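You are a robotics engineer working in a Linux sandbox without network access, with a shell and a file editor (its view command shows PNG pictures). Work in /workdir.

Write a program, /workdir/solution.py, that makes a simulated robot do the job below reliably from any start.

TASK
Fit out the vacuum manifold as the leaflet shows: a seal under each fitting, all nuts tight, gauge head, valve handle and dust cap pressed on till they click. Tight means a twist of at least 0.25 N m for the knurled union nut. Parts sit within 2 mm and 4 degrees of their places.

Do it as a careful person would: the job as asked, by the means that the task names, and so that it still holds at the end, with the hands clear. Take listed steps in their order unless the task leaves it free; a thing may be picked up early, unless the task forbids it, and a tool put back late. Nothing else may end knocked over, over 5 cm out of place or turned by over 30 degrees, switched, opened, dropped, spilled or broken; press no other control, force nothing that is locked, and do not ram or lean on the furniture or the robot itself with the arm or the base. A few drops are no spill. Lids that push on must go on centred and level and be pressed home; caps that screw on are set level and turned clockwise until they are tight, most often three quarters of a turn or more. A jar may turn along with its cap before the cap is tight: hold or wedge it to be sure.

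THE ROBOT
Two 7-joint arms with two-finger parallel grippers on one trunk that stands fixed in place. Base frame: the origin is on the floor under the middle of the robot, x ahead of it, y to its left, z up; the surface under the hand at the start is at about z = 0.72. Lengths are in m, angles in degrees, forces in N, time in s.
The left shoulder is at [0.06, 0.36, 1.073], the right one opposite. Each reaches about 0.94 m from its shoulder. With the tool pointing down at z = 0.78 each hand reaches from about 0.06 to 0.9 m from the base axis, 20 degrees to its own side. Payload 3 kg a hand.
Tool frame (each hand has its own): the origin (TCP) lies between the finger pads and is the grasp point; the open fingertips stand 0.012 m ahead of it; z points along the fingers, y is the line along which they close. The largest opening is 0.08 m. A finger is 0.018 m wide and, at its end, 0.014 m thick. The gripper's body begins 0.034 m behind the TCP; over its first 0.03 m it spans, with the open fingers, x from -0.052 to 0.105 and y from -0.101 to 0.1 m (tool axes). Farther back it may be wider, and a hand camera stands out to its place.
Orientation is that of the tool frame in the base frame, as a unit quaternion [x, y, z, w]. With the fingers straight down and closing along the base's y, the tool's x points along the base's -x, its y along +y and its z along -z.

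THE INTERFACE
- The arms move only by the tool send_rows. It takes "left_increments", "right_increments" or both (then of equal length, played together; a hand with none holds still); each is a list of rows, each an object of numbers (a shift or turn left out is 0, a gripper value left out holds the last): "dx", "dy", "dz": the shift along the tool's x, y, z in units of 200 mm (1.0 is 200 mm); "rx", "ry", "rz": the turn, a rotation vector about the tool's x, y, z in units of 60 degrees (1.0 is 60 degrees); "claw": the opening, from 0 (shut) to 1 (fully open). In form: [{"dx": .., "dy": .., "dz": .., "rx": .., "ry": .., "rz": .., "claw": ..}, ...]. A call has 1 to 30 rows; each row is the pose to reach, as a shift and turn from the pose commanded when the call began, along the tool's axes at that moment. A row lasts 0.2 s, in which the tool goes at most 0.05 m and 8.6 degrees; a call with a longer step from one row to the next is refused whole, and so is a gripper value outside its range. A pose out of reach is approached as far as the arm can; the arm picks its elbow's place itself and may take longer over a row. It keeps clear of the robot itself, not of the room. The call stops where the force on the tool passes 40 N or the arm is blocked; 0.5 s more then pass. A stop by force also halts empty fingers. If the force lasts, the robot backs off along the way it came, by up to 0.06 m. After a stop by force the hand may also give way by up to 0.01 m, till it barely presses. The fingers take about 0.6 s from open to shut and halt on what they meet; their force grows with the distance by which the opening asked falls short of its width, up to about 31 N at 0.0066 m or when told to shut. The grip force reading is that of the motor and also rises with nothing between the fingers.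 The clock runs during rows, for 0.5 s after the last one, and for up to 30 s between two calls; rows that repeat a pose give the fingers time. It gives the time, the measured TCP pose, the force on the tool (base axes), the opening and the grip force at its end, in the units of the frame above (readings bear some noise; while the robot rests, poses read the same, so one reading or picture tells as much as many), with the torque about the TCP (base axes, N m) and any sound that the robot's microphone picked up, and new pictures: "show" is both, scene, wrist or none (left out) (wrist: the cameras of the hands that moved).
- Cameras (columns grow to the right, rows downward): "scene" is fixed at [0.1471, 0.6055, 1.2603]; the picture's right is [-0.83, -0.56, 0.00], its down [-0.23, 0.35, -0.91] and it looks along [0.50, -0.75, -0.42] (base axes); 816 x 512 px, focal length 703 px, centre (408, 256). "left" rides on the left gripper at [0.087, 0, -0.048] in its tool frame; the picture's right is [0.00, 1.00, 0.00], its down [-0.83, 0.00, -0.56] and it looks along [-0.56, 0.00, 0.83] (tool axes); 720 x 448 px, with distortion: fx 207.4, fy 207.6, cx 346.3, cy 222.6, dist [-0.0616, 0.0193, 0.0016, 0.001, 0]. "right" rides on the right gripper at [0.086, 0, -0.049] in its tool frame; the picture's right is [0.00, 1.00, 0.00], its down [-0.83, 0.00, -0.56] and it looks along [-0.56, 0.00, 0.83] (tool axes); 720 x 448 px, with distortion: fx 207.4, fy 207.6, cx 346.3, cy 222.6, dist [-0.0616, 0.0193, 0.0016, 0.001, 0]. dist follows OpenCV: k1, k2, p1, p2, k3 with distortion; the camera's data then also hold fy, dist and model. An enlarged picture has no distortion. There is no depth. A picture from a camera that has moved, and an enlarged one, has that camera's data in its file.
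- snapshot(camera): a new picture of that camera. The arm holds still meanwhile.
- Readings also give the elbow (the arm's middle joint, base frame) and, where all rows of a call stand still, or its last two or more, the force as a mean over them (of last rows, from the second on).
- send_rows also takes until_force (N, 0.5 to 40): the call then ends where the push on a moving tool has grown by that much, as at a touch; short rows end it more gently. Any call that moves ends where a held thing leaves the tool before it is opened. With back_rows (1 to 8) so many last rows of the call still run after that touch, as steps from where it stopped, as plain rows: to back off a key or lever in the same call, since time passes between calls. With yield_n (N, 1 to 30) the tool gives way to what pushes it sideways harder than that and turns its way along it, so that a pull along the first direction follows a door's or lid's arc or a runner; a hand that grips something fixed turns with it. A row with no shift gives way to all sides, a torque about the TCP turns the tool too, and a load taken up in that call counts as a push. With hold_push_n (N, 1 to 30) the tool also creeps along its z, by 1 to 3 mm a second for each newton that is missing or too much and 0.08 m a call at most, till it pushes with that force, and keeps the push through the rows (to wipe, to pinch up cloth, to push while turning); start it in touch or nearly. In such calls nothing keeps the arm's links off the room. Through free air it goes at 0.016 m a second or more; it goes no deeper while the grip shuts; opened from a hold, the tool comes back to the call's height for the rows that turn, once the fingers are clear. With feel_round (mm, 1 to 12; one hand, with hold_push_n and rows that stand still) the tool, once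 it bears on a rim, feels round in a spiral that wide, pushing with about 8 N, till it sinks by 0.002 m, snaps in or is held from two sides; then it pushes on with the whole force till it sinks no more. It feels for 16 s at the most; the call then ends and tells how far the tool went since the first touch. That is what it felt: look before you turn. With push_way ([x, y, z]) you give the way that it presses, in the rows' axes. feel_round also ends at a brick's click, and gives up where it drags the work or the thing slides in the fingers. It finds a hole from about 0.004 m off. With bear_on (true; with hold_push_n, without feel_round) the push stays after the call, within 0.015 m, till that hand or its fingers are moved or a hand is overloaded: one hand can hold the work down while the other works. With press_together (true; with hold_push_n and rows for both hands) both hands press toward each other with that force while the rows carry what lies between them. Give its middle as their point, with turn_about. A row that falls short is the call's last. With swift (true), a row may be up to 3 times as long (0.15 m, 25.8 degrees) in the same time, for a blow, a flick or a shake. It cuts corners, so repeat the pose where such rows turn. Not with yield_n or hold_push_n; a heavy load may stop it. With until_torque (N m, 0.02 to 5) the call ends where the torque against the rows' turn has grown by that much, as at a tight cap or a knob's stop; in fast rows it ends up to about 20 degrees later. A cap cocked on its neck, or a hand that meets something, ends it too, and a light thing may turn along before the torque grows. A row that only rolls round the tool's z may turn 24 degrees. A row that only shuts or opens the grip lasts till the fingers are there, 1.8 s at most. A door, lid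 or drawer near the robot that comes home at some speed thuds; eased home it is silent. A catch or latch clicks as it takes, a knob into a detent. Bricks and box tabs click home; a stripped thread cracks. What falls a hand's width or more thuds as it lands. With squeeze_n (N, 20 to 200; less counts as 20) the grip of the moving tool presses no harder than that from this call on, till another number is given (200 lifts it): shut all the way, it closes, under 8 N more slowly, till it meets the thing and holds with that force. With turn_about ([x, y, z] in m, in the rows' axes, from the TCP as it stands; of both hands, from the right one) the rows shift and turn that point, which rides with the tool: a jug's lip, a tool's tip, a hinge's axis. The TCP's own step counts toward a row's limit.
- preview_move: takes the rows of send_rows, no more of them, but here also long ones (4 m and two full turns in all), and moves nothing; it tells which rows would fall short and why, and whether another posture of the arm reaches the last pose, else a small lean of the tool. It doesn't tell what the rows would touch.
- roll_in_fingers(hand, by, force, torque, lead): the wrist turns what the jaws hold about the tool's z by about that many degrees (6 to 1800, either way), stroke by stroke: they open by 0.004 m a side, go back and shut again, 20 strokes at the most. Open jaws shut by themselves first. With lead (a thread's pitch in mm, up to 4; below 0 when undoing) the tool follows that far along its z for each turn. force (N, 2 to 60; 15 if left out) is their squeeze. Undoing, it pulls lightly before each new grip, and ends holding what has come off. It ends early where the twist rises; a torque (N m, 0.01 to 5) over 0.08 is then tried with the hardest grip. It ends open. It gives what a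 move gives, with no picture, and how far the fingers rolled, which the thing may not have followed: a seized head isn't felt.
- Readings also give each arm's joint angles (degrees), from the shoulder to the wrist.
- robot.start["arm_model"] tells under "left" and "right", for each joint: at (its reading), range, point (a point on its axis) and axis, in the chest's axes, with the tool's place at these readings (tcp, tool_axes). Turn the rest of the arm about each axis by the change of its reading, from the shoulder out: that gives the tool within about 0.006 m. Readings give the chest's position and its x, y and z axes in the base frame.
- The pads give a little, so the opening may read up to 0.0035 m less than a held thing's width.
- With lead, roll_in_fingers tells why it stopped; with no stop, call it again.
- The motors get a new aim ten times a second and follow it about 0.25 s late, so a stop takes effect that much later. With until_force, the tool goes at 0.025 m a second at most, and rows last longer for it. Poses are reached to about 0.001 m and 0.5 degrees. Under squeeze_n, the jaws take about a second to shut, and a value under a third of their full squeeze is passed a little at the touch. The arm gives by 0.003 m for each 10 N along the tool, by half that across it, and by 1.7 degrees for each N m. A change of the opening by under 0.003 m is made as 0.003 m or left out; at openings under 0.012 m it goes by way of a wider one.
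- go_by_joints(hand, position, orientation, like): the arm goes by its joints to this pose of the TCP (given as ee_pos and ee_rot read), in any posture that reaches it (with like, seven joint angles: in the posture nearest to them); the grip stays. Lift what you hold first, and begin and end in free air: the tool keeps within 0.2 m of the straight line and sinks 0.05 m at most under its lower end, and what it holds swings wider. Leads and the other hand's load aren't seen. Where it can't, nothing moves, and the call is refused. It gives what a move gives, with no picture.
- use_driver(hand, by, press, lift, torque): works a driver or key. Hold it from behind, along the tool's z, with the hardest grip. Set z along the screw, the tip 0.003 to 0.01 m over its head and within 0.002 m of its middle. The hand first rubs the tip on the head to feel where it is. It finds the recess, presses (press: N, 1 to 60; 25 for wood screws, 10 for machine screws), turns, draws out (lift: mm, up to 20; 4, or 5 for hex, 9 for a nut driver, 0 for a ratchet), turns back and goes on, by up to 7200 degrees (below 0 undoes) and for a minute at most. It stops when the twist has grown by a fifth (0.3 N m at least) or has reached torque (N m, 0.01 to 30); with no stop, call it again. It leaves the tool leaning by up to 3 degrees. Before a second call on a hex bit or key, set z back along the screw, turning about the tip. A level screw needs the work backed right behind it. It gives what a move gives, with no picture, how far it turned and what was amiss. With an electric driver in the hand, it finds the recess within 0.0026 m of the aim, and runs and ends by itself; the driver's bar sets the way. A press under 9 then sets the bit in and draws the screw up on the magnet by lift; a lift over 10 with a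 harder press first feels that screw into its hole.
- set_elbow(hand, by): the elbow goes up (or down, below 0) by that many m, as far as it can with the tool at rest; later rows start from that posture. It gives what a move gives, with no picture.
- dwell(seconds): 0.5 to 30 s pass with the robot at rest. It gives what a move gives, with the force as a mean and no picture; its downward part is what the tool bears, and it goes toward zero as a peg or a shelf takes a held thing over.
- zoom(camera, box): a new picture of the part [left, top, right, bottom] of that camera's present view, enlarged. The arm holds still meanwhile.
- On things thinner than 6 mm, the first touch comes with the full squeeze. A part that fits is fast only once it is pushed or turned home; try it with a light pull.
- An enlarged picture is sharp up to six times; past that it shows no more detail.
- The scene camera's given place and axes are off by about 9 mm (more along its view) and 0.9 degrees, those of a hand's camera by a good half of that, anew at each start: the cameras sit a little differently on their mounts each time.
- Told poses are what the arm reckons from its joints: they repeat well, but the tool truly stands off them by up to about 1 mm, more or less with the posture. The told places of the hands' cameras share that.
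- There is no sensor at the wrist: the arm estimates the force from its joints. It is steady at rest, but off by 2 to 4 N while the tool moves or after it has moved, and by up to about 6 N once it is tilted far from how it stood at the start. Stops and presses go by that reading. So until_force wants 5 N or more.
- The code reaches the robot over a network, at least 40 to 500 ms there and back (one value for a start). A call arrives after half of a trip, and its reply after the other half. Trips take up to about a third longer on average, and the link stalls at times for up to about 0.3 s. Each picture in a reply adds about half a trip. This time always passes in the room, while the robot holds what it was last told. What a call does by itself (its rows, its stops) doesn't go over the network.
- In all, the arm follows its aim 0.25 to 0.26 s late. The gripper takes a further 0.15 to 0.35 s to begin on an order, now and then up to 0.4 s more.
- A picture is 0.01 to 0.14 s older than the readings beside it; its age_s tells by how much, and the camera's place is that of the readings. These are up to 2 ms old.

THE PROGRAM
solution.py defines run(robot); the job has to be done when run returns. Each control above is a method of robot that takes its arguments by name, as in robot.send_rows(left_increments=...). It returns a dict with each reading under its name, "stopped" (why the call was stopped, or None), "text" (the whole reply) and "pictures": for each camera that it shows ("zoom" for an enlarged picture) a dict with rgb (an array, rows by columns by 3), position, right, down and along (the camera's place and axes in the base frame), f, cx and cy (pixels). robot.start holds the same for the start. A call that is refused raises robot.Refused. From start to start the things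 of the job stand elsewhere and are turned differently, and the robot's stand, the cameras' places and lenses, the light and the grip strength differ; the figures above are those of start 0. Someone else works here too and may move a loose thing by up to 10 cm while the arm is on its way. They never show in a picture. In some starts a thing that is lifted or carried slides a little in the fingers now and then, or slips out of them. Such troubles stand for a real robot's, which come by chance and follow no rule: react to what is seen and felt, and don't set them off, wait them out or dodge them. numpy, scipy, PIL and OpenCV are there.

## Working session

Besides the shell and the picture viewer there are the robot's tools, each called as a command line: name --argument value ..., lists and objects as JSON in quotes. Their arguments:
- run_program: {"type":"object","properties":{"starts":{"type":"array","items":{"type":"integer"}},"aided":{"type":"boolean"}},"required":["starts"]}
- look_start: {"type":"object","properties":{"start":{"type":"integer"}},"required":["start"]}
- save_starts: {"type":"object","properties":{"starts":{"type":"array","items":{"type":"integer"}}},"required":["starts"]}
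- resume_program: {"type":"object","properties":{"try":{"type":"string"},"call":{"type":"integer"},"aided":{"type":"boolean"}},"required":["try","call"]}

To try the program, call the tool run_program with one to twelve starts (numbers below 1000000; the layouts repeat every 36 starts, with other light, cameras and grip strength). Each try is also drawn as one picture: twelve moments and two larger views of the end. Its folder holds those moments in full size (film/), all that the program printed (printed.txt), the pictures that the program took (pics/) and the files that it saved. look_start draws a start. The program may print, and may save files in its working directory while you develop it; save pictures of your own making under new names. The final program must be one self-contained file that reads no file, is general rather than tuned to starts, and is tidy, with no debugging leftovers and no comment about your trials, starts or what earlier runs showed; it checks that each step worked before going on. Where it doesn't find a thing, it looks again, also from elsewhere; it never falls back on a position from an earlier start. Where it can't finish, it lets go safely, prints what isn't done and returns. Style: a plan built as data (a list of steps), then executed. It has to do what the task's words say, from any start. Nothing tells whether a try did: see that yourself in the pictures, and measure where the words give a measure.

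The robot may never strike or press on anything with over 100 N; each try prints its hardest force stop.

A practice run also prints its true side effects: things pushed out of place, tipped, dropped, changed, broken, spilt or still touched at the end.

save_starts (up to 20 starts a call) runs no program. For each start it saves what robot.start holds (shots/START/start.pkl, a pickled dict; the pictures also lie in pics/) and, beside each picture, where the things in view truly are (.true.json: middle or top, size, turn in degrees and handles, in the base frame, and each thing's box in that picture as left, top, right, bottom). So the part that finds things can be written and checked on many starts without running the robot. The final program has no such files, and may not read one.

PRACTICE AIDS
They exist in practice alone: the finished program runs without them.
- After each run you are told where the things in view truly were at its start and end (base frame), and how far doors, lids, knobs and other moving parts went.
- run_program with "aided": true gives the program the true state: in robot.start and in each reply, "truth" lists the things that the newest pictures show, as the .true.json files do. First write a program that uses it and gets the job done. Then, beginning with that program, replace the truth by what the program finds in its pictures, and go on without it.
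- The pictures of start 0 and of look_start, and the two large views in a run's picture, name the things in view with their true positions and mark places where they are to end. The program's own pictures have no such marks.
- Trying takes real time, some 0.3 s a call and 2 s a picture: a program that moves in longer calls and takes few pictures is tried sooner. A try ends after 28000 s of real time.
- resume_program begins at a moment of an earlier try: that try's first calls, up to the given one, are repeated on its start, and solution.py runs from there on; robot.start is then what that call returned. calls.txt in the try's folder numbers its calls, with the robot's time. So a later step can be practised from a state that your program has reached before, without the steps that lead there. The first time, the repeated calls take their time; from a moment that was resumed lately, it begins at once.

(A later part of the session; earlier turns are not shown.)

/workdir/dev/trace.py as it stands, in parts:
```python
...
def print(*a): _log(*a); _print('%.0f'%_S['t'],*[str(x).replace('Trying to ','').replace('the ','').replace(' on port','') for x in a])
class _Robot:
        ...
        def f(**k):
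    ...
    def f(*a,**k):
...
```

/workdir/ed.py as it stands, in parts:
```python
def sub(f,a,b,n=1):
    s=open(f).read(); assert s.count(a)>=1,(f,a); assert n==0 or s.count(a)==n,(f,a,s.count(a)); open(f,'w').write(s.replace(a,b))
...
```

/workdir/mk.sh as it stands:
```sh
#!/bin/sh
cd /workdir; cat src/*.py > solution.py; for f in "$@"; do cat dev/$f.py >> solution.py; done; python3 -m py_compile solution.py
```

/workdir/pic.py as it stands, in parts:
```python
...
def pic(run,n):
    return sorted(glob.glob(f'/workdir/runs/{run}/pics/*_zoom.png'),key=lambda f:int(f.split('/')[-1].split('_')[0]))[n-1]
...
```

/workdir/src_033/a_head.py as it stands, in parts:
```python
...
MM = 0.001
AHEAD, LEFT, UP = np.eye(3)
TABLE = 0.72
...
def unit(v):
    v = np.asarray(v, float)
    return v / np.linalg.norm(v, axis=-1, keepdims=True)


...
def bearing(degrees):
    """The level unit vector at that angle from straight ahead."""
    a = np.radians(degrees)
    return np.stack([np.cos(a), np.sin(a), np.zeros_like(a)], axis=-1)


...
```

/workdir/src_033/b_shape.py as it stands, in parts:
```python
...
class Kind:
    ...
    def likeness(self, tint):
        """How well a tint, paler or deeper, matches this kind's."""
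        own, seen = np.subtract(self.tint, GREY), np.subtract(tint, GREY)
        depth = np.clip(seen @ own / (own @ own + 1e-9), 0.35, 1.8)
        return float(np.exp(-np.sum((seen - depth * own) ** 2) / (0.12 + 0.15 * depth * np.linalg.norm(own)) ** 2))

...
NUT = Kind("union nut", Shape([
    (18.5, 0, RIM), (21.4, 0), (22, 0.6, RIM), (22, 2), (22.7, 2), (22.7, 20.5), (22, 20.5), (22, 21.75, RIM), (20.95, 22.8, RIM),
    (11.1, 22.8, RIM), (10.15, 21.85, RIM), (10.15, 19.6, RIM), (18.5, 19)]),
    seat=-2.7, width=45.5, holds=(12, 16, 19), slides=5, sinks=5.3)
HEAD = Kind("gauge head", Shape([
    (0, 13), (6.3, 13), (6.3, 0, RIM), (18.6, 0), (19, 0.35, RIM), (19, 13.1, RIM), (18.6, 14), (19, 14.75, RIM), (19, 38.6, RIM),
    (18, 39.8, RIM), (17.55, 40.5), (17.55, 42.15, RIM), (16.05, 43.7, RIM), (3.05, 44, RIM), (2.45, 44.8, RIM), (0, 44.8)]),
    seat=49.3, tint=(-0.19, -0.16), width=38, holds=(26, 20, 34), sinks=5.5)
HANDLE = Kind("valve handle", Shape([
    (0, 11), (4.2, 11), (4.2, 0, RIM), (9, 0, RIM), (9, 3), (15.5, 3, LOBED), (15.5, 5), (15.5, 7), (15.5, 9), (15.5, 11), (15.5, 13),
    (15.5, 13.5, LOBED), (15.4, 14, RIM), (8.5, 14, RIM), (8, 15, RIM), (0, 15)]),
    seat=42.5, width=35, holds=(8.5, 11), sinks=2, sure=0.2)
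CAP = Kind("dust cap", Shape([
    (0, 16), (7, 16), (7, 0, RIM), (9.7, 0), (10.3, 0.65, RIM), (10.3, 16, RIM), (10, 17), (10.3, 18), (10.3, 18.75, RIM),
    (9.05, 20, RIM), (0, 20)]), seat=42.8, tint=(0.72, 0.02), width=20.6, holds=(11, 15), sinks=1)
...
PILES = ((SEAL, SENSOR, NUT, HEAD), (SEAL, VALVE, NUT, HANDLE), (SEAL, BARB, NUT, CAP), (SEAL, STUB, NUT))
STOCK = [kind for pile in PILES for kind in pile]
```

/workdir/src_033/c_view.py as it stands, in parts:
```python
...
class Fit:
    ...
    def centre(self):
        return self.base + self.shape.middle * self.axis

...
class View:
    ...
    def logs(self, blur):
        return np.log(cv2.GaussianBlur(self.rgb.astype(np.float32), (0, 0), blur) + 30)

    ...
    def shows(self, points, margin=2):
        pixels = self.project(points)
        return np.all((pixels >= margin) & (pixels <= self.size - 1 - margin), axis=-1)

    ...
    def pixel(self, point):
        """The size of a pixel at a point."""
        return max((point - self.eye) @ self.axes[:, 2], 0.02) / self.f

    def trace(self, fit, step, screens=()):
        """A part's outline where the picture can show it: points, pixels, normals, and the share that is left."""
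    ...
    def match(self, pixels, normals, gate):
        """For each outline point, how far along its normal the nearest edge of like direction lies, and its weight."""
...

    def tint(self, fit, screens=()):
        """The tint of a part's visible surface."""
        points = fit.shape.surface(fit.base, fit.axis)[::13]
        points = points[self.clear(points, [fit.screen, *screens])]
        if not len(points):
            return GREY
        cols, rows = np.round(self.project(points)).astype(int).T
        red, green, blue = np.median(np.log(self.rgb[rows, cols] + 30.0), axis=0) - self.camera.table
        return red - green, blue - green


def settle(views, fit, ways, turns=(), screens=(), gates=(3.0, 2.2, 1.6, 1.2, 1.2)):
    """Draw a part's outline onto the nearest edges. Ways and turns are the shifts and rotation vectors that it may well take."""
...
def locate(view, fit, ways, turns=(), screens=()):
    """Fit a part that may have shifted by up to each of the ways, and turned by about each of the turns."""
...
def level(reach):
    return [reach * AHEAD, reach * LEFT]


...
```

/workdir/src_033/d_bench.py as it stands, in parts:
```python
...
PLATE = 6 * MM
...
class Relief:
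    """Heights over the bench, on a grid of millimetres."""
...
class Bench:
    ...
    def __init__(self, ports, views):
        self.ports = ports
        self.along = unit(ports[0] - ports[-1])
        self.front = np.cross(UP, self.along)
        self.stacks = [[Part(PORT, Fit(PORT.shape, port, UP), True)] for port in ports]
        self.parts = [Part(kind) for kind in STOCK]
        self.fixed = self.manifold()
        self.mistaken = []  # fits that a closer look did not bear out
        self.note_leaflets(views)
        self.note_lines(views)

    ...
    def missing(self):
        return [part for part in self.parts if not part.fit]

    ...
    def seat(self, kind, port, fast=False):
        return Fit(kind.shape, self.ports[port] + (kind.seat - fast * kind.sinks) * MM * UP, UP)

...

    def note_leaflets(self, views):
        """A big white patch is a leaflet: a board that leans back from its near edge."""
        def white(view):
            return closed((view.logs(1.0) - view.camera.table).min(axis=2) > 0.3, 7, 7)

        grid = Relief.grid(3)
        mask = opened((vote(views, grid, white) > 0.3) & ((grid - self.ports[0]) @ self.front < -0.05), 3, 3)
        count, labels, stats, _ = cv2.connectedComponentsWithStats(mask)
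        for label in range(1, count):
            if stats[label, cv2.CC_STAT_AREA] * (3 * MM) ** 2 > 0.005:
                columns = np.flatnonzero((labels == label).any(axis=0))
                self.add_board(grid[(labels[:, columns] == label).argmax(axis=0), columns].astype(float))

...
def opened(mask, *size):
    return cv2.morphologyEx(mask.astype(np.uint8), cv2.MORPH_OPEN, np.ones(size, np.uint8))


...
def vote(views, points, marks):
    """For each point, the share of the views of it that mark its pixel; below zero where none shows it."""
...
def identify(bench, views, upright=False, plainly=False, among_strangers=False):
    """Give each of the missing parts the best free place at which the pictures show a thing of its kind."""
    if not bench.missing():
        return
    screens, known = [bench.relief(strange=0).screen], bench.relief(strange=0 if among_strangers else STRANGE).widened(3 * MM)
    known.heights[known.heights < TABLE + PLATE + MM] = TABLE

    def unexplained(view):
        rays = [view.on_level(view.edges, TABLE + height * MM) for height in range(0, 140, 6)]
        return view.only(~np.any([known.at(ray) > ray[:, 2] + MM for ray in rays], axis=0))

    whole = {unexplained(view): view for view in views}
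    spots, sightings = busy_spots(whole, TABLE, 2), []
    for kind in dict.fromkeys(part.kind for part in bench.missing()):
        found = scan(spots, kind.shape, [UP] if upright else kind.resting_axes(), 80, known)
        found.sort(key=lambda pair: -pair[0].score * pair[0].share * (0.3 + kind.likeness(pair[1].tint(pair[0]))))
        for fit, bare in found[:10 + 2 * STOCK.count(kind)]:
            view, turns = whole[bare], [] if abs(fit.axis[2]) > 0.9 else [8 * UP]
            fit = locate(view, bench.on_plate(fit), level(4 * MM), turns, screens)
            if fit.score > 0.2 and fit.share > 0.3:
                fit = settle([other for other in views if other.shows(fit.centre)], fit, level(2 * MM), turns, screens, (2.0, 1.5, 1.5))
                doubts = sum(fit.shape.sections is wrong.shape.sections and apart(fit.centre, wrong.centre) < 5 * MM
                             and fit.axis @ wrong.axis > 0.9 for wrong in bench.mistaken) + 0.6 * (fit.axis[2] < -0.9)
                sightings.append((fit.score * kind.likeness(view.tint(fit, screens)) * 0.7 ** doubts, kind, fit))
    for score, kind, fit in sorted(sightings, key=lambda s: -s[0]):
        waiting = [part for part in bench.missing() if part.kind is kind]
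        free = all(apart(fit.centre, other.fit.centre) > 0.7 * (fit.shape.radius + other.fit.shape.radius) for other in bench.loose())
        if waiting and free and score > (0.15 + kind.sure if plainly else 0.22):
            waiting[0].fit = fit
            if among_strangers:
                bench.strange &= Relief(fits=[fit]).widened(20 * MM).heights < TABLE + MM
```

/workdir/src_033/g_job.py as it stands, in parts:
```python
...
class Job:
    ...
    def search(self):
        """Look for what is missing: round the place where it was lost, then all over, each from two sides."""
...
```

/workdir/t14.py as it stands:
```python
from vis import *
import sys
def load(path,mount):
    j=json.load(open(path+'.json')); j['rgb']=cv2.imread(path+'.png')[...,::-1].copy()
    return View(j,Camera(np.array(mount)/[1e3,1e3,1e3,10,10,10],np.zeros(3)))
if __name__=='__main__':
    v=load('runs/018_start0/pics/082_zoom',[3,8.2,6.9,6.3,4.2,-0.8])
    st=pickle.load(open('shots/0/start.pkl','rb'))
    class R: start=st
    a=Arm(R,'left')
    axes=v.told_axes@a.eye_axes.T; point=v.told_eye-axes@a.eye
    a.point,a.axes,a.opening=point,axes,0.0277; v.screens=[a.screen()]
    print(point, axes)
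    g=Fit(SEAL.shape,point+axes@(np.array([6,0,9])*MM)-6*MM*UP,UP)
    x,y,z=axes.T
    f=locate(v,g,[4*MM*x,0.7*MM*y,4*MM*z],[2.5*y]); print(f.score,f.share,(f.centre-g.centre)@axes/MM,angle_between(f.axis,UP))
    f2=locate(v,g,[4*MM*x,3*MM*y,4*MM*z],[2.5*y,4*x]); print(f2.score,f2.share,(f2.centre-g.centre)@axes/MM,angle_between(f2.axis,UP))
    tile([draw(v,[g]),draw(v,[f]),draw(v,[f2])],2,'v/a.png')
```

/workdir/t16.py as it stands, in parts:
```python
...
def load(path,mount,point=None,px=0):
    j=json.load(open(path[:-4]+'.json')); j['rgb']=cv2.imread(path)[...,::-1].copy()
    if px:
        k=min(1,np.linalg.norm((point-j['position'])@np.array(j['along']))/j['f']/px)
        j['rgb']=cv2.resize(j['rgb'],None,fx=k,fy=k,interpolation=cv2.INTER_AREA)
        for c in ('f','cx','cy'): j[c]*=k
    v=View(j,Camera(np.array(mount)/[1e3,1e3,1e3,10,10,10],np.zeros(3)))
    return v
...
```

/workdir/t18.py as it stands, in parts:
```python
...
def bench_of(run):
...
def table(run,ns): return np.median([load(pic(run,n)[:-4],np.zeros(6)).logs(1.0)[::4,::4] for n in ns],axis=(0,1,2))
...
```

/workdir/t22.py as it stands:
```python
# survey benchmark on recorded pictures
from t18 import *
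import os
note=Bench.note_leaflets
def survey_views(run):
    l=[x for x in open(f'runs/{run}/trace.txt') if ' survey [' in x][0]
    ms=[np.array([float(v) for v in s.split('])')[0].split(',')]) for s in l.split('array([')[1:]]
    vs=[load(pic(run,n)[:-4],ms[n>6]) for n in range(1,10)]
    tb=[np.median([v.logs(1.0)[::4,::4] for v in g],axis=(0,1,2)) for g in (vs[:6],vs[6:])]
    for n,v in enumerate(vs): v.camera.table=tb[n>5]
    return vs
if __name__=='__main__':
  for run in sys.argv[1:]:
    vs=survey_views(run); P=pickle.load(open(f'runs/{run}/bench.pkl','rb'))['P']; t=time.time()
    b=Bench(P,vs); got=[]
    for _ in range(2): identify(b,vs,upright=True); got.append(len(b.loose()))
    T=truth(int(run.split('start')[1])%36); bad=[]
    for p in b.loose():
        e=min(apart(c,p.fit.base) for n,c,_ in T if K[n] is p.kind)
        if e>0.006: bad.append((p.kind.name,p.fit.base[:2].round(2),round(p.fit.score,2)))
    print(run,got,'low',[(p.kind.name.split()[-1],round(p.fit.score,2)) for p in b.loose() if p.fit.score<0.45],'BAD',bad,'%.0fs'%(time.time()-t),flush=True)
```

View /workdir/runs/034_start100/film.png

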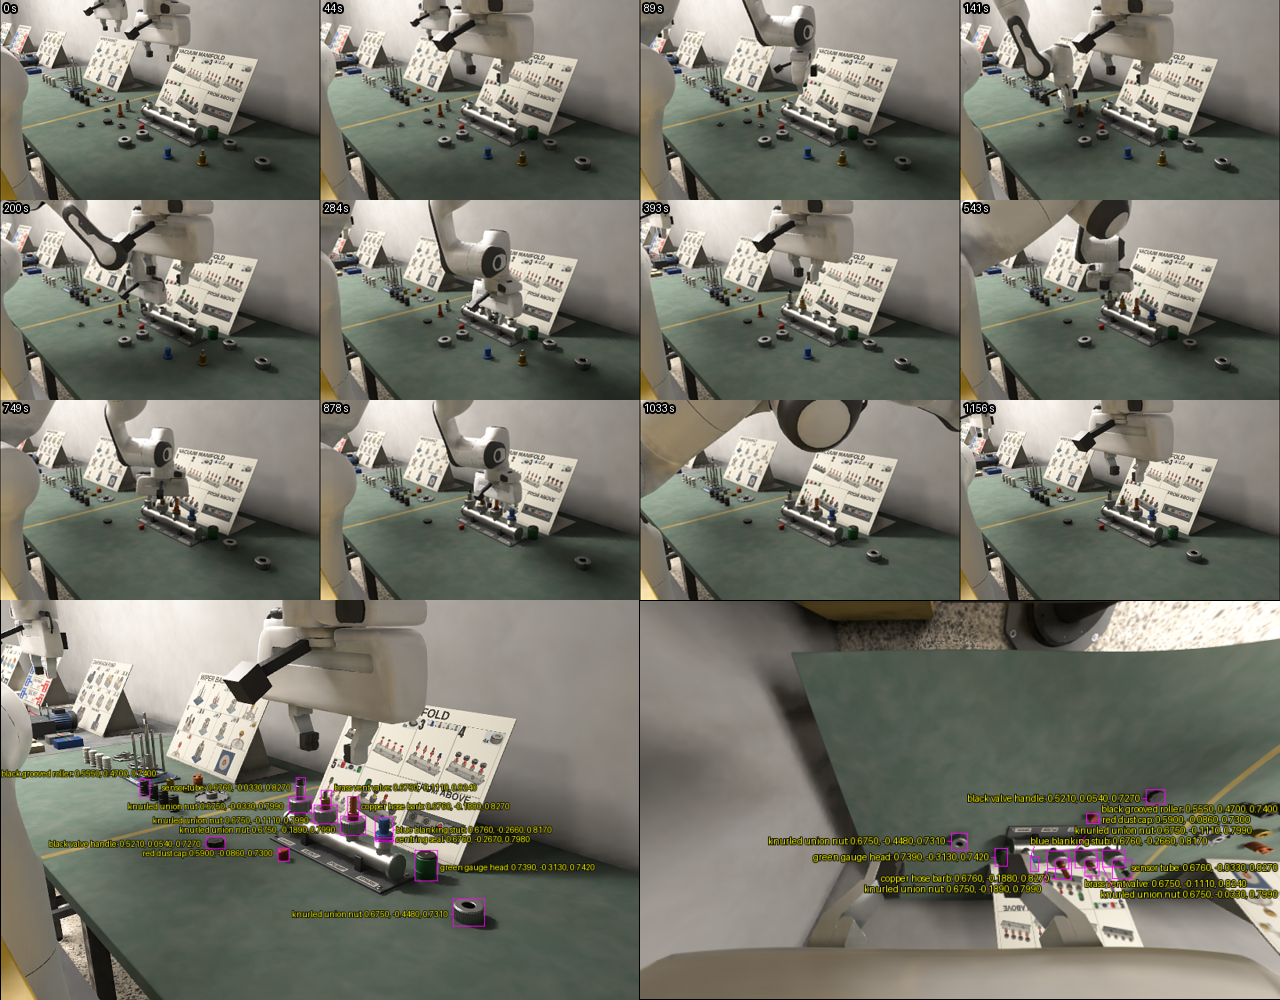

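```bash
cd /workdir && cat pic.py && python3 pic.py 034_start100 2 700 81 82 83 85 && cat t31.py && cat t18.py
```

```text
import glob,sys
def pic(run,n):
    return sorted(glob.glob(f'/workdir/runs/{run}/pics/*_zoom.png'),key=lambda f:int(f.split('/')[-1].split('_')[0]))[n-1]
if __name__=='__main__':
    from sheet import sheet
    sheet([pic(sys.argv[1],int(n)) for n in sys.argv[4:]],'/workdir/v/a.png',int(sys.argv[2]),int(sys.argv[3]))
from t18 import *
run='033_start83'; j,ms=bench_of(run); b=j.bench
for k,p in ((SENSOR,(0.404,-0.164)),(VALVE,(0.577,-0.241)),(BARB,(0.449,0.091)),(STUB,(0.556,-0.265))):
    next(q for q in b.parts if q.kind is k).fit=Fit(k.shape,np.array([*p,TABLE]),UP)
cap=next(q for q in b.parts if q.kind is CAP); tb=table(run,range(1,7)),table(run,range(7,10)); vs=[]
for n in range(66,86):
    side=int(n in (74,75,76,83,84,85)); v=load(pic(run,n)[:-4],ms[side]); v.camera.table=tb[side]; vs.append(v)
for sel,pl in ((vs[:1],True),(vs[1:2],True),(vs[2:11],True),(vs,False)):
    cap.fit=None; t=time.time(); identify(b,sel,plainly=pl); print(cap.fit and (cap.fit.centre,cap.fit.axis,cap.fit.score),time.time()-t)
# offline: identify lying parts in recorded pictures, and plan their recovery
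from t12 import *
from t14 import load
from pic import pic
def bench_of(run):
    B=pickle.load(open(f'runs/{run}/bench.pkl','rb')); i=int(run.split('start')[1]); j=Job(FakeRobot(i%36 if i%36 in (0,) else 0)); Bench.note_leaflets=lambda s,v:None
    b=j.bench=Bench(B['P'],[]); b.fixed=B['fixed']; _,lb,st,_=cv2.connectedComponentsWithStats(B['strange'].astype(np.uint8)); b.strange=B['strange']&(st[lb,4]>625)
    for n,base,ax,sc in B['parts']:
        p=next(p for p in b.missing() if p.kind.name==n); p.fit=Fit(p.kind.shape,base,ax,sc)
    j.table=Delaunay([p[:2] for p in (*b.ports,*(q.fit.base for q in b.loose()))])
    l=[x for x in open(f'runs/{run}/trace.txt') if ' survey [' in x][0]
    ms=[np.array([float(v) for v in s.split('])')[0].split(',')]) for s in l.split('array([')[1:]]
    return j,ms
def table(run,ns): return np.median([load(pic(run,n)[:-4],np.zeros(6)).logs(1.0)[::4,::4] for n in ns],axis=(0,1,2))
if __name__=='__main__':
  ims=[]
  for run,kind,ns,side in (('019_start19',VALVE,(49,50,52,53),0),('019_start21',SENSOR,(44,49,50),1)):
    j,ms=bench_of(run); b=j.bench; tb=table(run,range(1,7) if side==0 else range(7,10))
    part=next(p for p in b.parts if p.kind is kind)
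    for n in ns:
        v=load(pic(run,n)[:-4],ms[side]); v.camera.table=tb; part.fit=None; t=time.time()
        identify(b,[v],plainly=True); print(run,n,part.fit and (part.fit.centre,part.fit.axis,round(part.fit.score,2)),'%.1fs'%(time.time()-t))
        if part.fit:
            ims.append(draw(v,[part.fit],2,(300,300)))
            t=time.time(); w=j.plan_carry(part,[j.aside(part)]); print('   ',w and (desc(w[0]),desc(w[1]),w[1].rest.axis,upright_lean(w[0].held),w[0].held.centre),'%.1fs'%(time.time()-t))
  tile(ims,4,'v/a.png')
```

View /workdir/v/a.png

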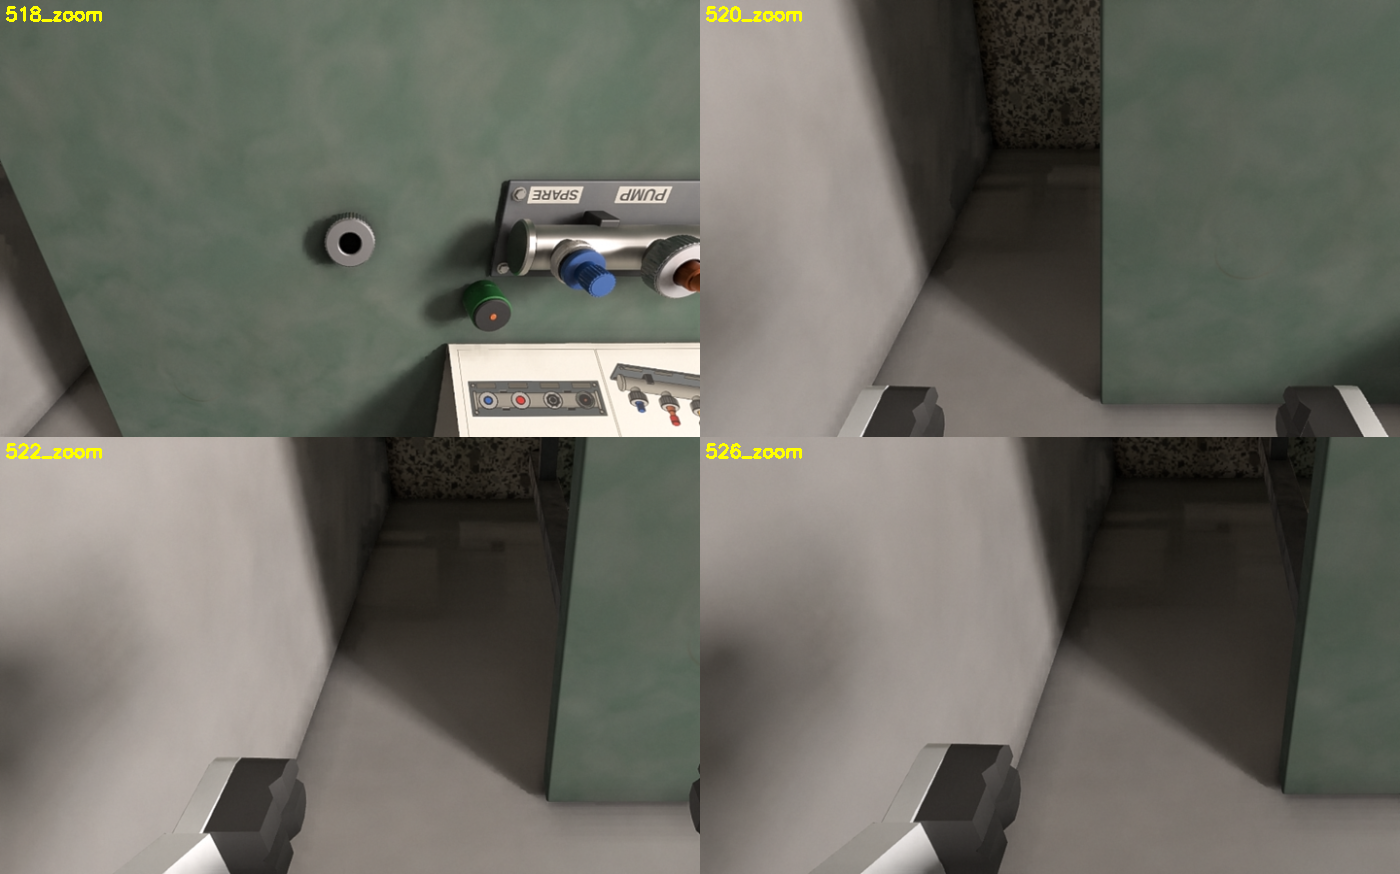

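```bash
cd /workdir && cat t14.py | head -30 && cat t12.py | head -40 && ls runs | wc -l && du -sh runs && cat ed.py
```

```text
from vis import *
import sys
def load(path,mount):
    j=json.load(open(path+'.json')); j['rgb']=cv2.imread(path+'.png')[...,::-1].copy()
    return View(j,Camera(np.array(mount)/[1e3,1e3,1e3,10,10,10],np.zeros(3)))
if __name__=='__main__':
    v=load('runs/018_start0/pics/082_zoom',[3,8.2,6.9,6.3,4.2,-0.8])
    st=pickle.load(open('shots/0/start.pkl','rb'))
    class R: start=st
    a=Arm(R,'left')
    axes=v.told_axes@a.eye_axes.T; point=v.told_eye-axes@a.eye
    a.point,a.axes,a.opening=point,axes,0.0277; v.screens=[a.screen()]
    print(point, axes)
    g=Fit(SEAL.shape,point+axes@(np.array([6,0,9])*MM)-6*MM*UP,UP)
    x,y,z=axes.T
    f=locate(v,g,[4*MM*x,0.7*MM*y,4*MM*z],[2.5*y]); print(f.score,f.share,(f.centre-g.centre)@axes/MM,angle_between(f.axis,UP))
    f2=locate(v,g,[4*MM*x,3*MM*y,4*MM*z],[2.5*y,4*x]); print(f2.score,f2.share,(f2.centre-g.centre)@axes/MM,angle_between(f2.axis,UP))
    tile([draw(v,[g]),draw(v,[f]),draw(v,[f2])],2,'v/a.png')
# offline planner test from truth
from vis import *
from truth import truth
import sys
class FakeRobot:
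    def __init__(s,i): s.start=pickle.load(open(f'shots/{i}/start.pkl','rb'))
Arm.reaches=lambda s,*p: True
Job.park=Job.glance=Job.ready=lambda s,a: True
def make(i):
    B=pickle.load(open(f'v/bench{i}.pkl','rb')); j=Job(FakeRobot(i)); Bench.note_leaflets=lambda s,v:None
    b=j.bench=Bench(B['P'],[]); f=B['fixed'].copy()
    m=Relief(fits=[s[0].fit for s in b.stacks]).widened(2*MM).heights>TABLE+MM
    b.fixed=np.where(m,b.fixed,f)
    for n,c,t in truth(i):
        p=next(p for p in b.missing() if p.kind is K[n]); p.fit=Fit(p.kind.shape,np.r_[c[:2],TABLE],UP)
    j.table=Delaunay([p[:2] for p in (*b.ports,*(q.fit.base for q in b.loose()))])
    return j
def desc(c): return '%s y%.0f l%.0f c%.1f'%(c.arm.side[0],c.pose.yaw,c.pose.lean,c.cost)
if __name__=='__main__':
  for i in [int(a) for a in sys.argv[1:]] or surveys():
    j=make(i); b=j.bench; out=[]; t0=time.time(); S={}
    def pick(part,take): take.arm.load=part; take.arm.held=take.held; part.fit=None; S['take']=take; take.arm.point=take.pose.point
    def note(give,tag):
        take=S['take']; part=give.arm.load
        if take.cost+give.cost>0.9: out.append(f'{part.kind.name.split()[-1]}: {desc(take)} > {tag} {desc(give)}')
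    def set_down(give): note(give,'ASIDE'); give.arm.load.fit=give.rest; give.arm.load.detours+=1; give.arm.load=None
    def mount(give,port): note(give,port); p=give.arm.load; p.fit=b.seat(p.kind,port); b.stacks[port].append(p); give.arm.load=None
    def lower(arm,give,*a): note(give,'ON SEAL'); arm.pose=give.pose; arm.point=give.pose.point
    def feel(s,pose,*a): out.append('drag %s'%((pose.point-s.point)*1000).round()); s.pose=pose; s.point=pose.point
    j.measure_load=lambda a:None
    j.pick,j.set_down,j.mount,j.lower=pick,set_down,mount,lower; Arm.feel=feel; Arm.aim=Arm.follow=lambda *a:None
    j.clear_way()
    for st in plan()[2:]:
        try:
            if st.action is Job.set_on:
                for k in range(7):
                    if not st.done(j): st.do(j)
                if not st.done(j): raise Trouble('4 moves')
            elif st.action is Job.tighten:
                seat=b.seat(NUT,st.port,True); w=sweeps(j.arms,Room(b.relief(b.stacks[st.port])),seat,PORT_TOP+b.pile(st.port).shape.height)
151
8.4G	runs
def sub(f,a,b,n=1):
    s=open(f).read(); assert s.count(a)>=1,(f,a); assert n==0 or s.count(a)==n,(f,a,s.count(a)); open(f,'w').write(s.replace(a,b))
def between(f,start,end,new):
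    s=open(f).read(); i=s.index(start); j=s.index(end,i+1) if end else len(s); open(f,'w').write(s[:i]+new+s[j:])
A,B,C,D,EA,F,G=['/workdir/src/'+n+'.py' for n in 'a_head b_shape c_view d_bench e_arm f_choice g_job'.split()]
```

```bash
cd /workdir && cat > t33.py <<'E'
# table mask experiment on recorded surveys
from t22 import *
import glob
def mask_of(vs,tol):
    def green(view):
        red, green, blue = (view.logs(2.5) - view.camera.table).transpose(2, 0, 1)
        return np.hypot(red - green, blue - green) < tol
    grid=Relief.grid(5)
    return vote(vs,grid,green)
ims=[]
for run in sys.argv[1:]:
    vs=survey_views(run)
    v=mask_of(vs,0.045)
    m=opened(v>0.5,5,5)
    _,lb,st,_=cv2.connectedComponentsWithStats(m); k=1+st[1:,4].argmax()
    h=np.zeros_like(m); cv2.fillConvexPoly(h,cv2.convexHull(cv2.findNonZero((lb==k).astype(np.uint8))),1)
    im=np.dstack([np.where(v<0,100,0)+0*v,np.clip(v,0,1)*160+m*90,h*120]).astype(np.uint8)
    B=pickle.load(open(f'runs/{run}/bench.pkl','rb'))
    for n,base,ax,sc in B['parts']:
        c=((base[:2]-Relief.ORIGIN)/MM/5).astype(int); cv2.circle(im,(int(c[1]),int(c[0])),3,(255,255,255),-1)
    ims.append(im[::-1,::-1].copy())
rows=[np.hstack(ims[i:i+4]) for i in range(0,len(ims),4)]
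cv2.imwrite('v/a.png',np.vstack(rows))
E
python3 t33.py $(ls runs | grep '^034\|^032' | head -20)
```

```text
(no output)
```

View /workdir/v/a.png

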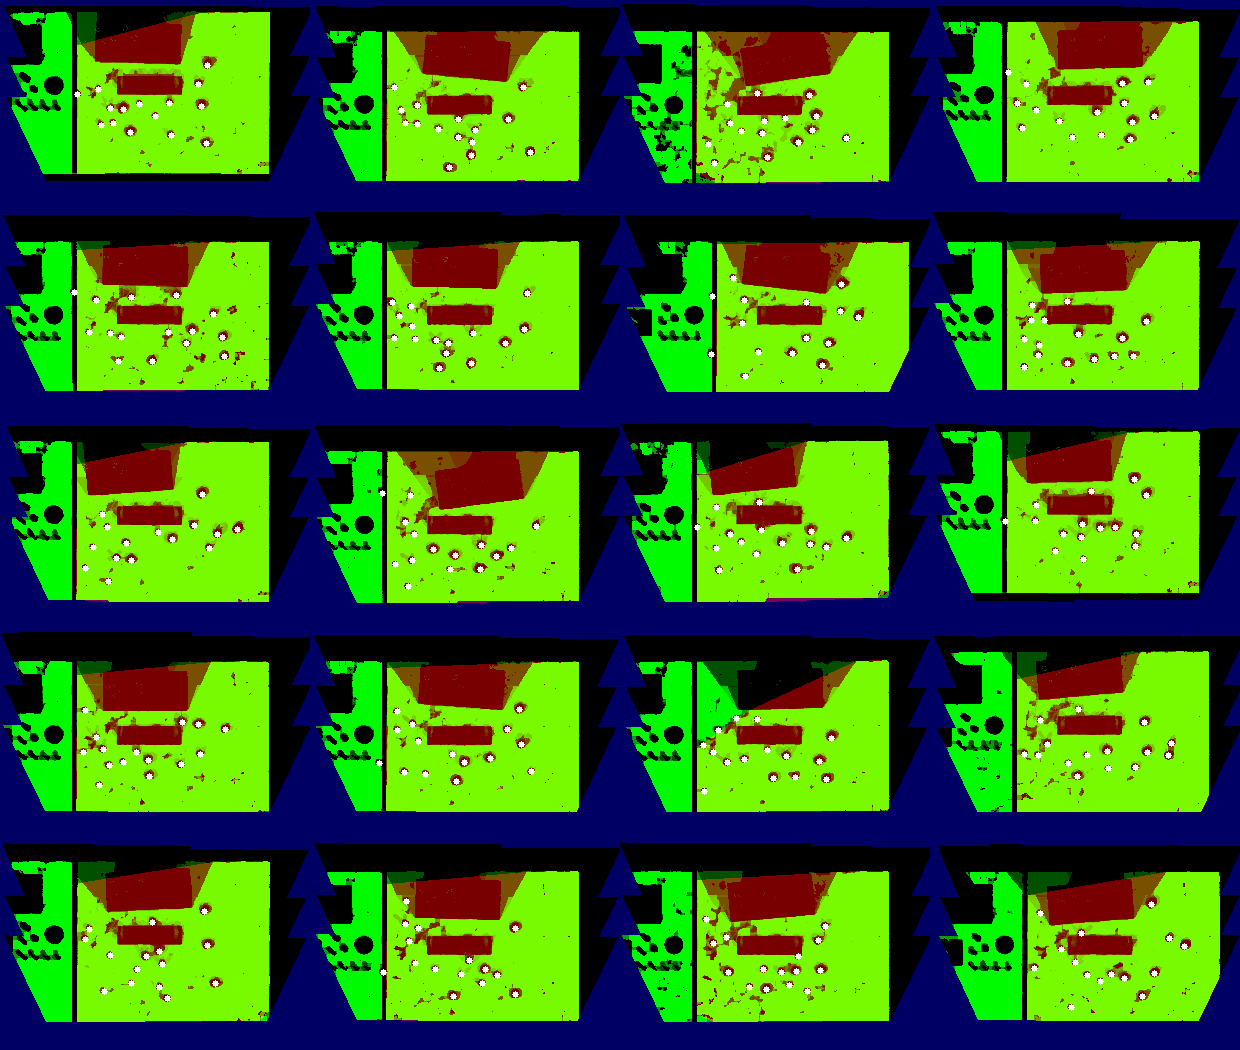

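```bash
cd /workdir && cat runs/034_start100/pics/518_zoom.json | head -c 600; echo; grep -h "recognised" runs/03[1-4]*/trace.txt | grep -c err; grep -h "recognised" runs/034_start96/trace.txt | head -3; sed -n 1,12p runs/034_start100/calls.txt | cut -c1-200
```

```text
{"position": [0.5555, -0.4427, 1.099], "right": [0.0015, 1.0, 0.0012], "down": [0.826, -0.0019, 0.5637], "along": [0.5637, 0.0001, -0.826], "f": 420.2, "cx": 362.9, "cy": 368.8, "age_s": 0.031}
114
 166.4   recognised ['plainly'] [('seal', array([667.1,  94.9, 720. ]), array([0., 0., 1.]), '0.63', 'err [0.1 2.9 0. ] tilt 0')]
 495.3   recognised ['plainly'] [('hose barb', array([824.8,  -0.8, 736.5]), array([-0.5, -0.8, -0.2]), '0.54', 'err [ 0.4  2.4 -0.9] tilt 101')]
 535.9   recognised ['plainly'] [('hose barb', array([561.6, -44.5, 736.5]), array([-1. ,  0. , -0.2]), '0.48', 'err [ 0.2  2.  -0.9] tilt 101')]
1 4.6 s send_rows
2 6.3 s go_by_joints
3 9.7 s send_rows
4 10.1 s zoom
5 13.6 s send_rows
6 14.1 s zoom
7 17.5 s send_rows
8 17.9 s zoom
9 22.0 s send_rows
10 22.4 s zoom
11 25.8 s send_rows
12 26.3 s zoom
```

```bash
cd /workdir && cat > t34.py <<'E'
# evenness of true and false sightings
from t18 import *
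import re,glob
from scipy.linalg import eigh
KN={k.name:k for k in STOCK}
def support(view, fit, screens=()):
    _, pixels, normals, _ = view.trace(fit, max(0.7*MM, 2.5*view.pixel(fit.base)), screens)
    _, weight = view.match(pixels, normals, 1.5)
    return weight.mean(), eigh(normals.T * weight @ normals, normals.T @ normals,eigvals_only=True)[0]
for tr in sorted(glob.glob('runs/03[1-4]*/trace.txt')):
    run=tr.split('/')[1]; L=open(tr).read().split('\n'); n=None
    l=[x for x in L if ' survey [' in x][0]
    ms=[np.array([float(v) for v in s.split('])')[0].split(',')]) for s in l.split('array([')[1:]]
    for x in L:
        m=re.search(r'recheck #(\d+)',x)
        if m: n=int(m.group(1))
        if 'recognised' in x and n:
            for name,b,a,sc,err in re.findall(r"\('([a-z ]+)', array\(\[([^\]]*)\]\), array\(\[([^\]]*)\]\), '([\d.]+)', '([^']*)'",x):
                k=KN[name]; f=Fit(k.shape,np.array(eval('['+b+']'))*MM,unit(eval('['+a+']')))
                e=np.linalg.norm([float(v) for v in err.split('[')[1].split(']')[0].split()]) if err else 999
                res=[]
                for q in range(n,max(n-9,9),-1):
                    for mt in ms:
                        v=load(pic(run,q)[:-4],mt)
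                        if v.eye[2]<0.95 or not v.shows(f.centre,10): break
                        g=locate(v,f,level(4*MM),[5*UP] if f.leans else []); res.append(support(v,g))
                    if res and max(res)[0]>0.8*float(sc): break
                if res: s,lo=max(res); print(run,n,'%-14s'%name,'lying' if f.leans else 'stand','TRUE ' if e<10 else 'FALSE',sc,'%.2f least %.2f ratio %.2f'%(s,lo,lo/s),flush=True)
E
python3 t34.py > r1.txt; grep FALSE r1.txt | sort -k10 -n | awk '{print}' | cut -c1-100; echo; grep TRUE r1.txt | awk '{print $NF, $0}' | sort -n | head -25 | cut -d' ' -f2-; grep -c TRUE r1.txt
```

```text
034_start100 82 union nut      lying FALSE 0.52 0.51 least 0.00 ratio 0.00
034_start100 84 union nut      lying FALSE 0.51 0.54 least 0.00 ratio 0.00
034_start100 89 union nut      lying FALSE 0.51 0.55 least 0.00 ratio 0.00
034_start100 103 union nut      lying FALSE 0.51 0.53 least 0.01 ratio 0.02
031_start57 245 union nut      lying FALSE 0.49 0.41 least 0.03 ratio 0.06
034_start100 81 union nut      lying FALSE 0.54 0.53 least 0.03 ratio 0.06
034_start100 97 union nut      lying FALSE 0.53 0.52 least 0.03 ratio 0.05
031_start57 99 union nut      lying FALSE 0.58 0.55 least 0.05 ratio 0.09
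034_start100 86 union nut      lying FALSE 0.53 0.53 least 0.06 ratio 0.12
031_start57 230 union nut      lying FALSE 0.23 0.29 least 0.07 ratio 0.24
034_start100 106 union nut      lying FALSE 0.53 0.51 least 0.08 ratio 0.15
031_start57 257 union nut      lying FALSE 0.50 0.62 least 0.09 ratio 0.15
031_start57 166 union nut      lying FALSE 0.49 0.63 least 0.10 ratio 0.17
034_start100 100 union nut      lying FALSE 0.49 0.54 least 0.12 ratio 0.22
032_start85 95 union nut      lying FALSE 0.25 0.31 least 0.13 ratio 0.43
033_start83 21 sensor tube    lying FALSE 0.63 0.39 least 0.14 ratio 0.36
034_start100 91 union nut      lying FALSE 0.54 0.56 least 0.16 ratio 0.28
034_start100 107 union nut      lying FALSE 0.52 0.43 least 0.19 ratio 0.45
034_start100 85 union nut      lying FALSE 0.65 0.52 least 0.20 ratio 0.39
034_start100 87 union nut      lying FALSE 0.63 0.63 least 0.20 ratio 0.32
034_start100 102 union nut      lying FALSE 0.53 0.57 least 0.25 ratio 0.44
034_start100 90 union nut      lying FALSE 0.57 0.57 least 0.25 ratio 0.45
034_start100 83 union nut      lying FALSE 0.58 0.58 least 0.27 ratio 0.46
034_start100 104 union nut      lying FALSE 0.57 0.46 least 0.28 ratio 0.61
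031_start57 188 union nut      lying FALSE 0.24 0.40 least 0.29 ratio 0.71
034_start100 94 union nut      lying FALSE 0.66 0.67 least 0.36 ratio 0.54
034_start100 98 union nut      lying FALSE 0.62 0.45 least 0.38 ratio 0.84

032_start86 124 hose barb      lying TRUE  0.42 0.47 least 0.36 ratio 0.77
031_start43 54 hose barb      lying TRUE  0.51 0.51 least 0.39 ratio 0.78
032_start87 108 gauge head     stand TRUE  0.37 0.48 least 0.38 ratio 0.79
032_start86 214 hose barb      lying TRUE  0.48 0.52 least 0.42 ratio 0.80
032_start86 73 hose barb      lying TRUE  0.41 0.47 least 0.38 ratio 0.80
034_start96 63 hose barb      lying TRUE  0.48 0.48 least 0.39 ratio 0.80
034_start96 81 hose barb      lying TRUE  0.54 0.55 least 0.44 ratio 0.80
032_start86 175 hose barb      lying TRUE  0.41 0.50 least 0.40 ratio 0.81
032_start86 235 hose barb      lying TRUE  0.41 0.48 least 0.39 ratio 0.82
032_start86 103 hose barb      lying TRUE  0.49 0.47 least 0.39 ratio 0.83
032_start86 154 hose barb      lying TRUE  0.50 0.48 least 0.41 ratio 0.85
033_start76 35 sensor tube    stand TRUE  0.54 0.54 least 0.45 ratio 0.85
033_start83 107 gauge head     lying TRUE  0.49 0.41 least 0.35 ratio 0.85
033_start87 66 gauge head     stand TRUE  0.36 0.53 least 0.45 ratio 0.85
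034_start93 27 seal           stand TRUE  0.47 0.47 least 0.41 ratio 0.85
032_start81 50 hose barb      stand TRUE  0.62 0.62 least 0.53 ratio 0.86
033_start83 22 sensor tube    lying TRUE  0.58 0.55 least 0.48 ratio 0.86
033_start83 44 sensor tube    lying TRUE  0.42 0.59 least 0.51 ratio 0.86
031_start68 50 hose barb      stand TRUE  0.56 0.56 least 0.49 ratio 0.87
033_start83 51 vent valve     stand TRUE  0.56 0.56 least 0.49 ratio 0.87
033_start86 54 hose barb      stand TRUE  0.51 0.46 least 0.40 ratio 0.87
033_start86 58 blanking stub  stand TRUE  0.55 0.56 least 0.49 ratio 0.87
033_start87 78 blanking stub  lying TRUE  0.66 0.67 least 0.58 ratio 0.87
033_start76 20 sensor tube    lying TRUE  0.53 0.56 least 0.50 ratio 0.88
033_start86 20 sensor tube    lying TRUE  0.48 0.49 least 0.44 ratio 0.88
91
```

```bash
cd /workdir && cat > e1.py <<'E'
from ed import *
sub(C,'''    def tint(self, fit, screens=()):
''','''    def evenness(self, fit, screens=()):
        """How well edges bear out an outline in its worst direction, as a share of the mean. A mere straight line gives none."""
        _, pixels, normals, _ = self.trace(fit, max(0.7 * MM, 2.5 * self.pixel(fit.base)), screens)
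        weight, along = self.match(pixels, normals, 1.5)[1], (normals @ bearing(np.arange(0, 180, 10.0))[:, :2].T) ** 2
        return float(np.min(weight @ along / (along.sum(axis=0) * weight.mean() + 1e-9)))

    def tint(self, fit, screens=()):
''')
sub(D,'''        self.note_leaflets(views)
''','''        self.note_top(views)
        self.note_leaflets(views)
''')
sub(D,'''    def note_leaflets(self, views):
''','''    def note_top(self, views):
        """The table's top is the convex hull of the manifold and of the big patches that have the table's colour."""
        def plain(view):
            red, green, blue = (view.logs(2.5) - view.camera.table).transpose(2, 0, 1)
            return np.hypot(red - green, blue - green) < 0.045

        patches = opened((vote(views, Relief.grid(5), plain) > 0.5) | (self.fixed[::5, ::5] > TABLE + MM), 9, 9)
        beyond = cv2.fillConvexPoly(np.ones(Relief.SIZE, np.uint8), 5 * cv2.convexHull(cv2.findNonZero(patches)), 0)
        self.beyond = cv2.dilate(beyond, np.ones((15, 15), np.uint8)) > 0

    def note_leaflets(self, views):
''')
sub(D,'''    known.heights[known.heights < TABLE + PLATE + MM] = TABLE
''','''    known.heights[known.heights < TABLE + PLATE + MM] = TABLE
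    known.heights[bench.beyond] = TABLE + 2 * PLATE
''')
sub(D,'''            if fit.score > 0.2 and fit.share > 0.3:
                fit = settle(''','''            if fit.score > 0.2 and fit.share > 0.3:
                even = min(1.0, view.evenness(fit, screens) / 0.7)
                fit = settle(''')
sub(D,"sightings.append((fit.score * kind.likeness(","sightings.append((fit.score * even * kind.likeness(")
E
python3 e1.py && ./mk.sh && head -12 vis.py && cat > t35.py <<'E'
from t22 import *
run='034_start100'; j,ms=bench_of(run); b=j.bench; b.note_top(survey_views(run)); tb=table(run,range(1,7))
print('right edge',Relief.ORIGIN[1]+np.flatnonzero(~b.beyond[550])[0]*MM)
for p in b.parts:
    if p.kind not in (HEAD,HANDLE,CAP): p.fit=None
for port,pile in enumerate(PILES):
    for k in pile[:3]:
        if not (k is NUT and port==3):
            p=next(p for p in b.missing() if p.kind is k); p.fit=b.seat(k,port); b.stacks[port].append(p)
nut=b.missing()[0]
for n in range(81,109):
    v=load(pic(run,n)[:-4],ms[0]); v.camera.table=tb; out=[]
    if v.eye[2]<0.95: continue
    for pl in (True,False):
        nut.fit=None; identify(b,[v],plainly=pl); out.append(nut.fit and (nut.fit.centre.round(3),nut.fit.axis.round(1),round(nut.fit.score,2)))
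    print(n,out,flush=True)
E
python3 t35.py
```

```text
import glob,pickle,json,time
for _f in sorted(glob.glob('/workdir/src/*.py')): exec(compile(open(_f).read(),_f,'exec'))
np.set_printoptions(precision=4, suppress=True, linewidth=170)
K=dict(seal=SEAL,sensor=SENSOR,valve=VALVE,barb=BARB,stub=STUB,nut=NUT,head=HEAD,handle=HANDLE,cap=CAP)
def draw(view,fits,k=1,crop=None,gamma=0.8,screens=()):
    im=(255*(view.rgb[...,::-1]/255.)**gamma).astype(np.uint8)
    im=cv2.resize(im,None,fx=k,fy=k,interpolation=cv2.INTER_CUBIC)
    allp=[]
    for f in fits:
        p,px,n,_=view.trace(f,max(0.7*MM,3*view.pixel(f.base)),screens)
        if not len(p): continue
        g,w=view.match(px,n,1.2); allp.append(px)
right edge -0.738
81 [(array([ 0.675, -0.447,  0.731]), array([0., 0., 1.]), 0.51), (array([ 0.675, -0.447,  0.731]), array([0., 0., 1.]), 0.51)]
82 [None, None]
83 [None, None]
84 [None, None]
85 [None, None]
86 [None, None]
87 [None, (array([ 0.981, -0.619,  0.743]), array([ 0.6, -0.8,  0. ]), 0.28)]
88 [None, None]
89 [None, None]
90 [None, None]
91 [None, None]
93 [None, None]
94 [None, None]
95 [None, None]
97 [None, None]
98 [None, (array([ 0.983, -0.618,  0.743]), array([ 0.6, -0.8,  0. ]), 0.26)]
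100 [None, None]
101 [None, (array([ 1.   , -0.569,  0.743]), array([-0.5,  0.9,  0. ]), 0.32)]
102 [None, (array([ 1.014, -0.61 ,  0.743]), array([0.1, 1. , 0. ]), 0.27)]
103 [None, None]
104 [None, (array([ 0.977, -0.627,  0.743]), array([-0.1, -1. ,  0. ]), 0.24)]
105 [None, None]
106 [None, None]
107 [None, (array([ 1.003, -0.591,  0.743]), array([-0.5,  0.9,  0. ]), 0.37)]
108 [None, None]
```

```bash
cd /workdir && sed -i "s/print(run,got,'low',.*'BAD'/print(run,got,'BAD'/" t22.py && R=$(ls runs | grep '^03[124]'); (python3 t22.py $(echo "$R" | awk 'NR%2') > r1.txt 2>&1 & python3 t22.py $(echo "$R" | awk 'NR%2==0') > r2.txt 2>&1; wait); cat r1.txt r2.txt | awk '{$NF=""; print}' | cut -d' ' -f2- | sort | uniq -c
```

```text
     36 [15, 15] BAD [] 
```

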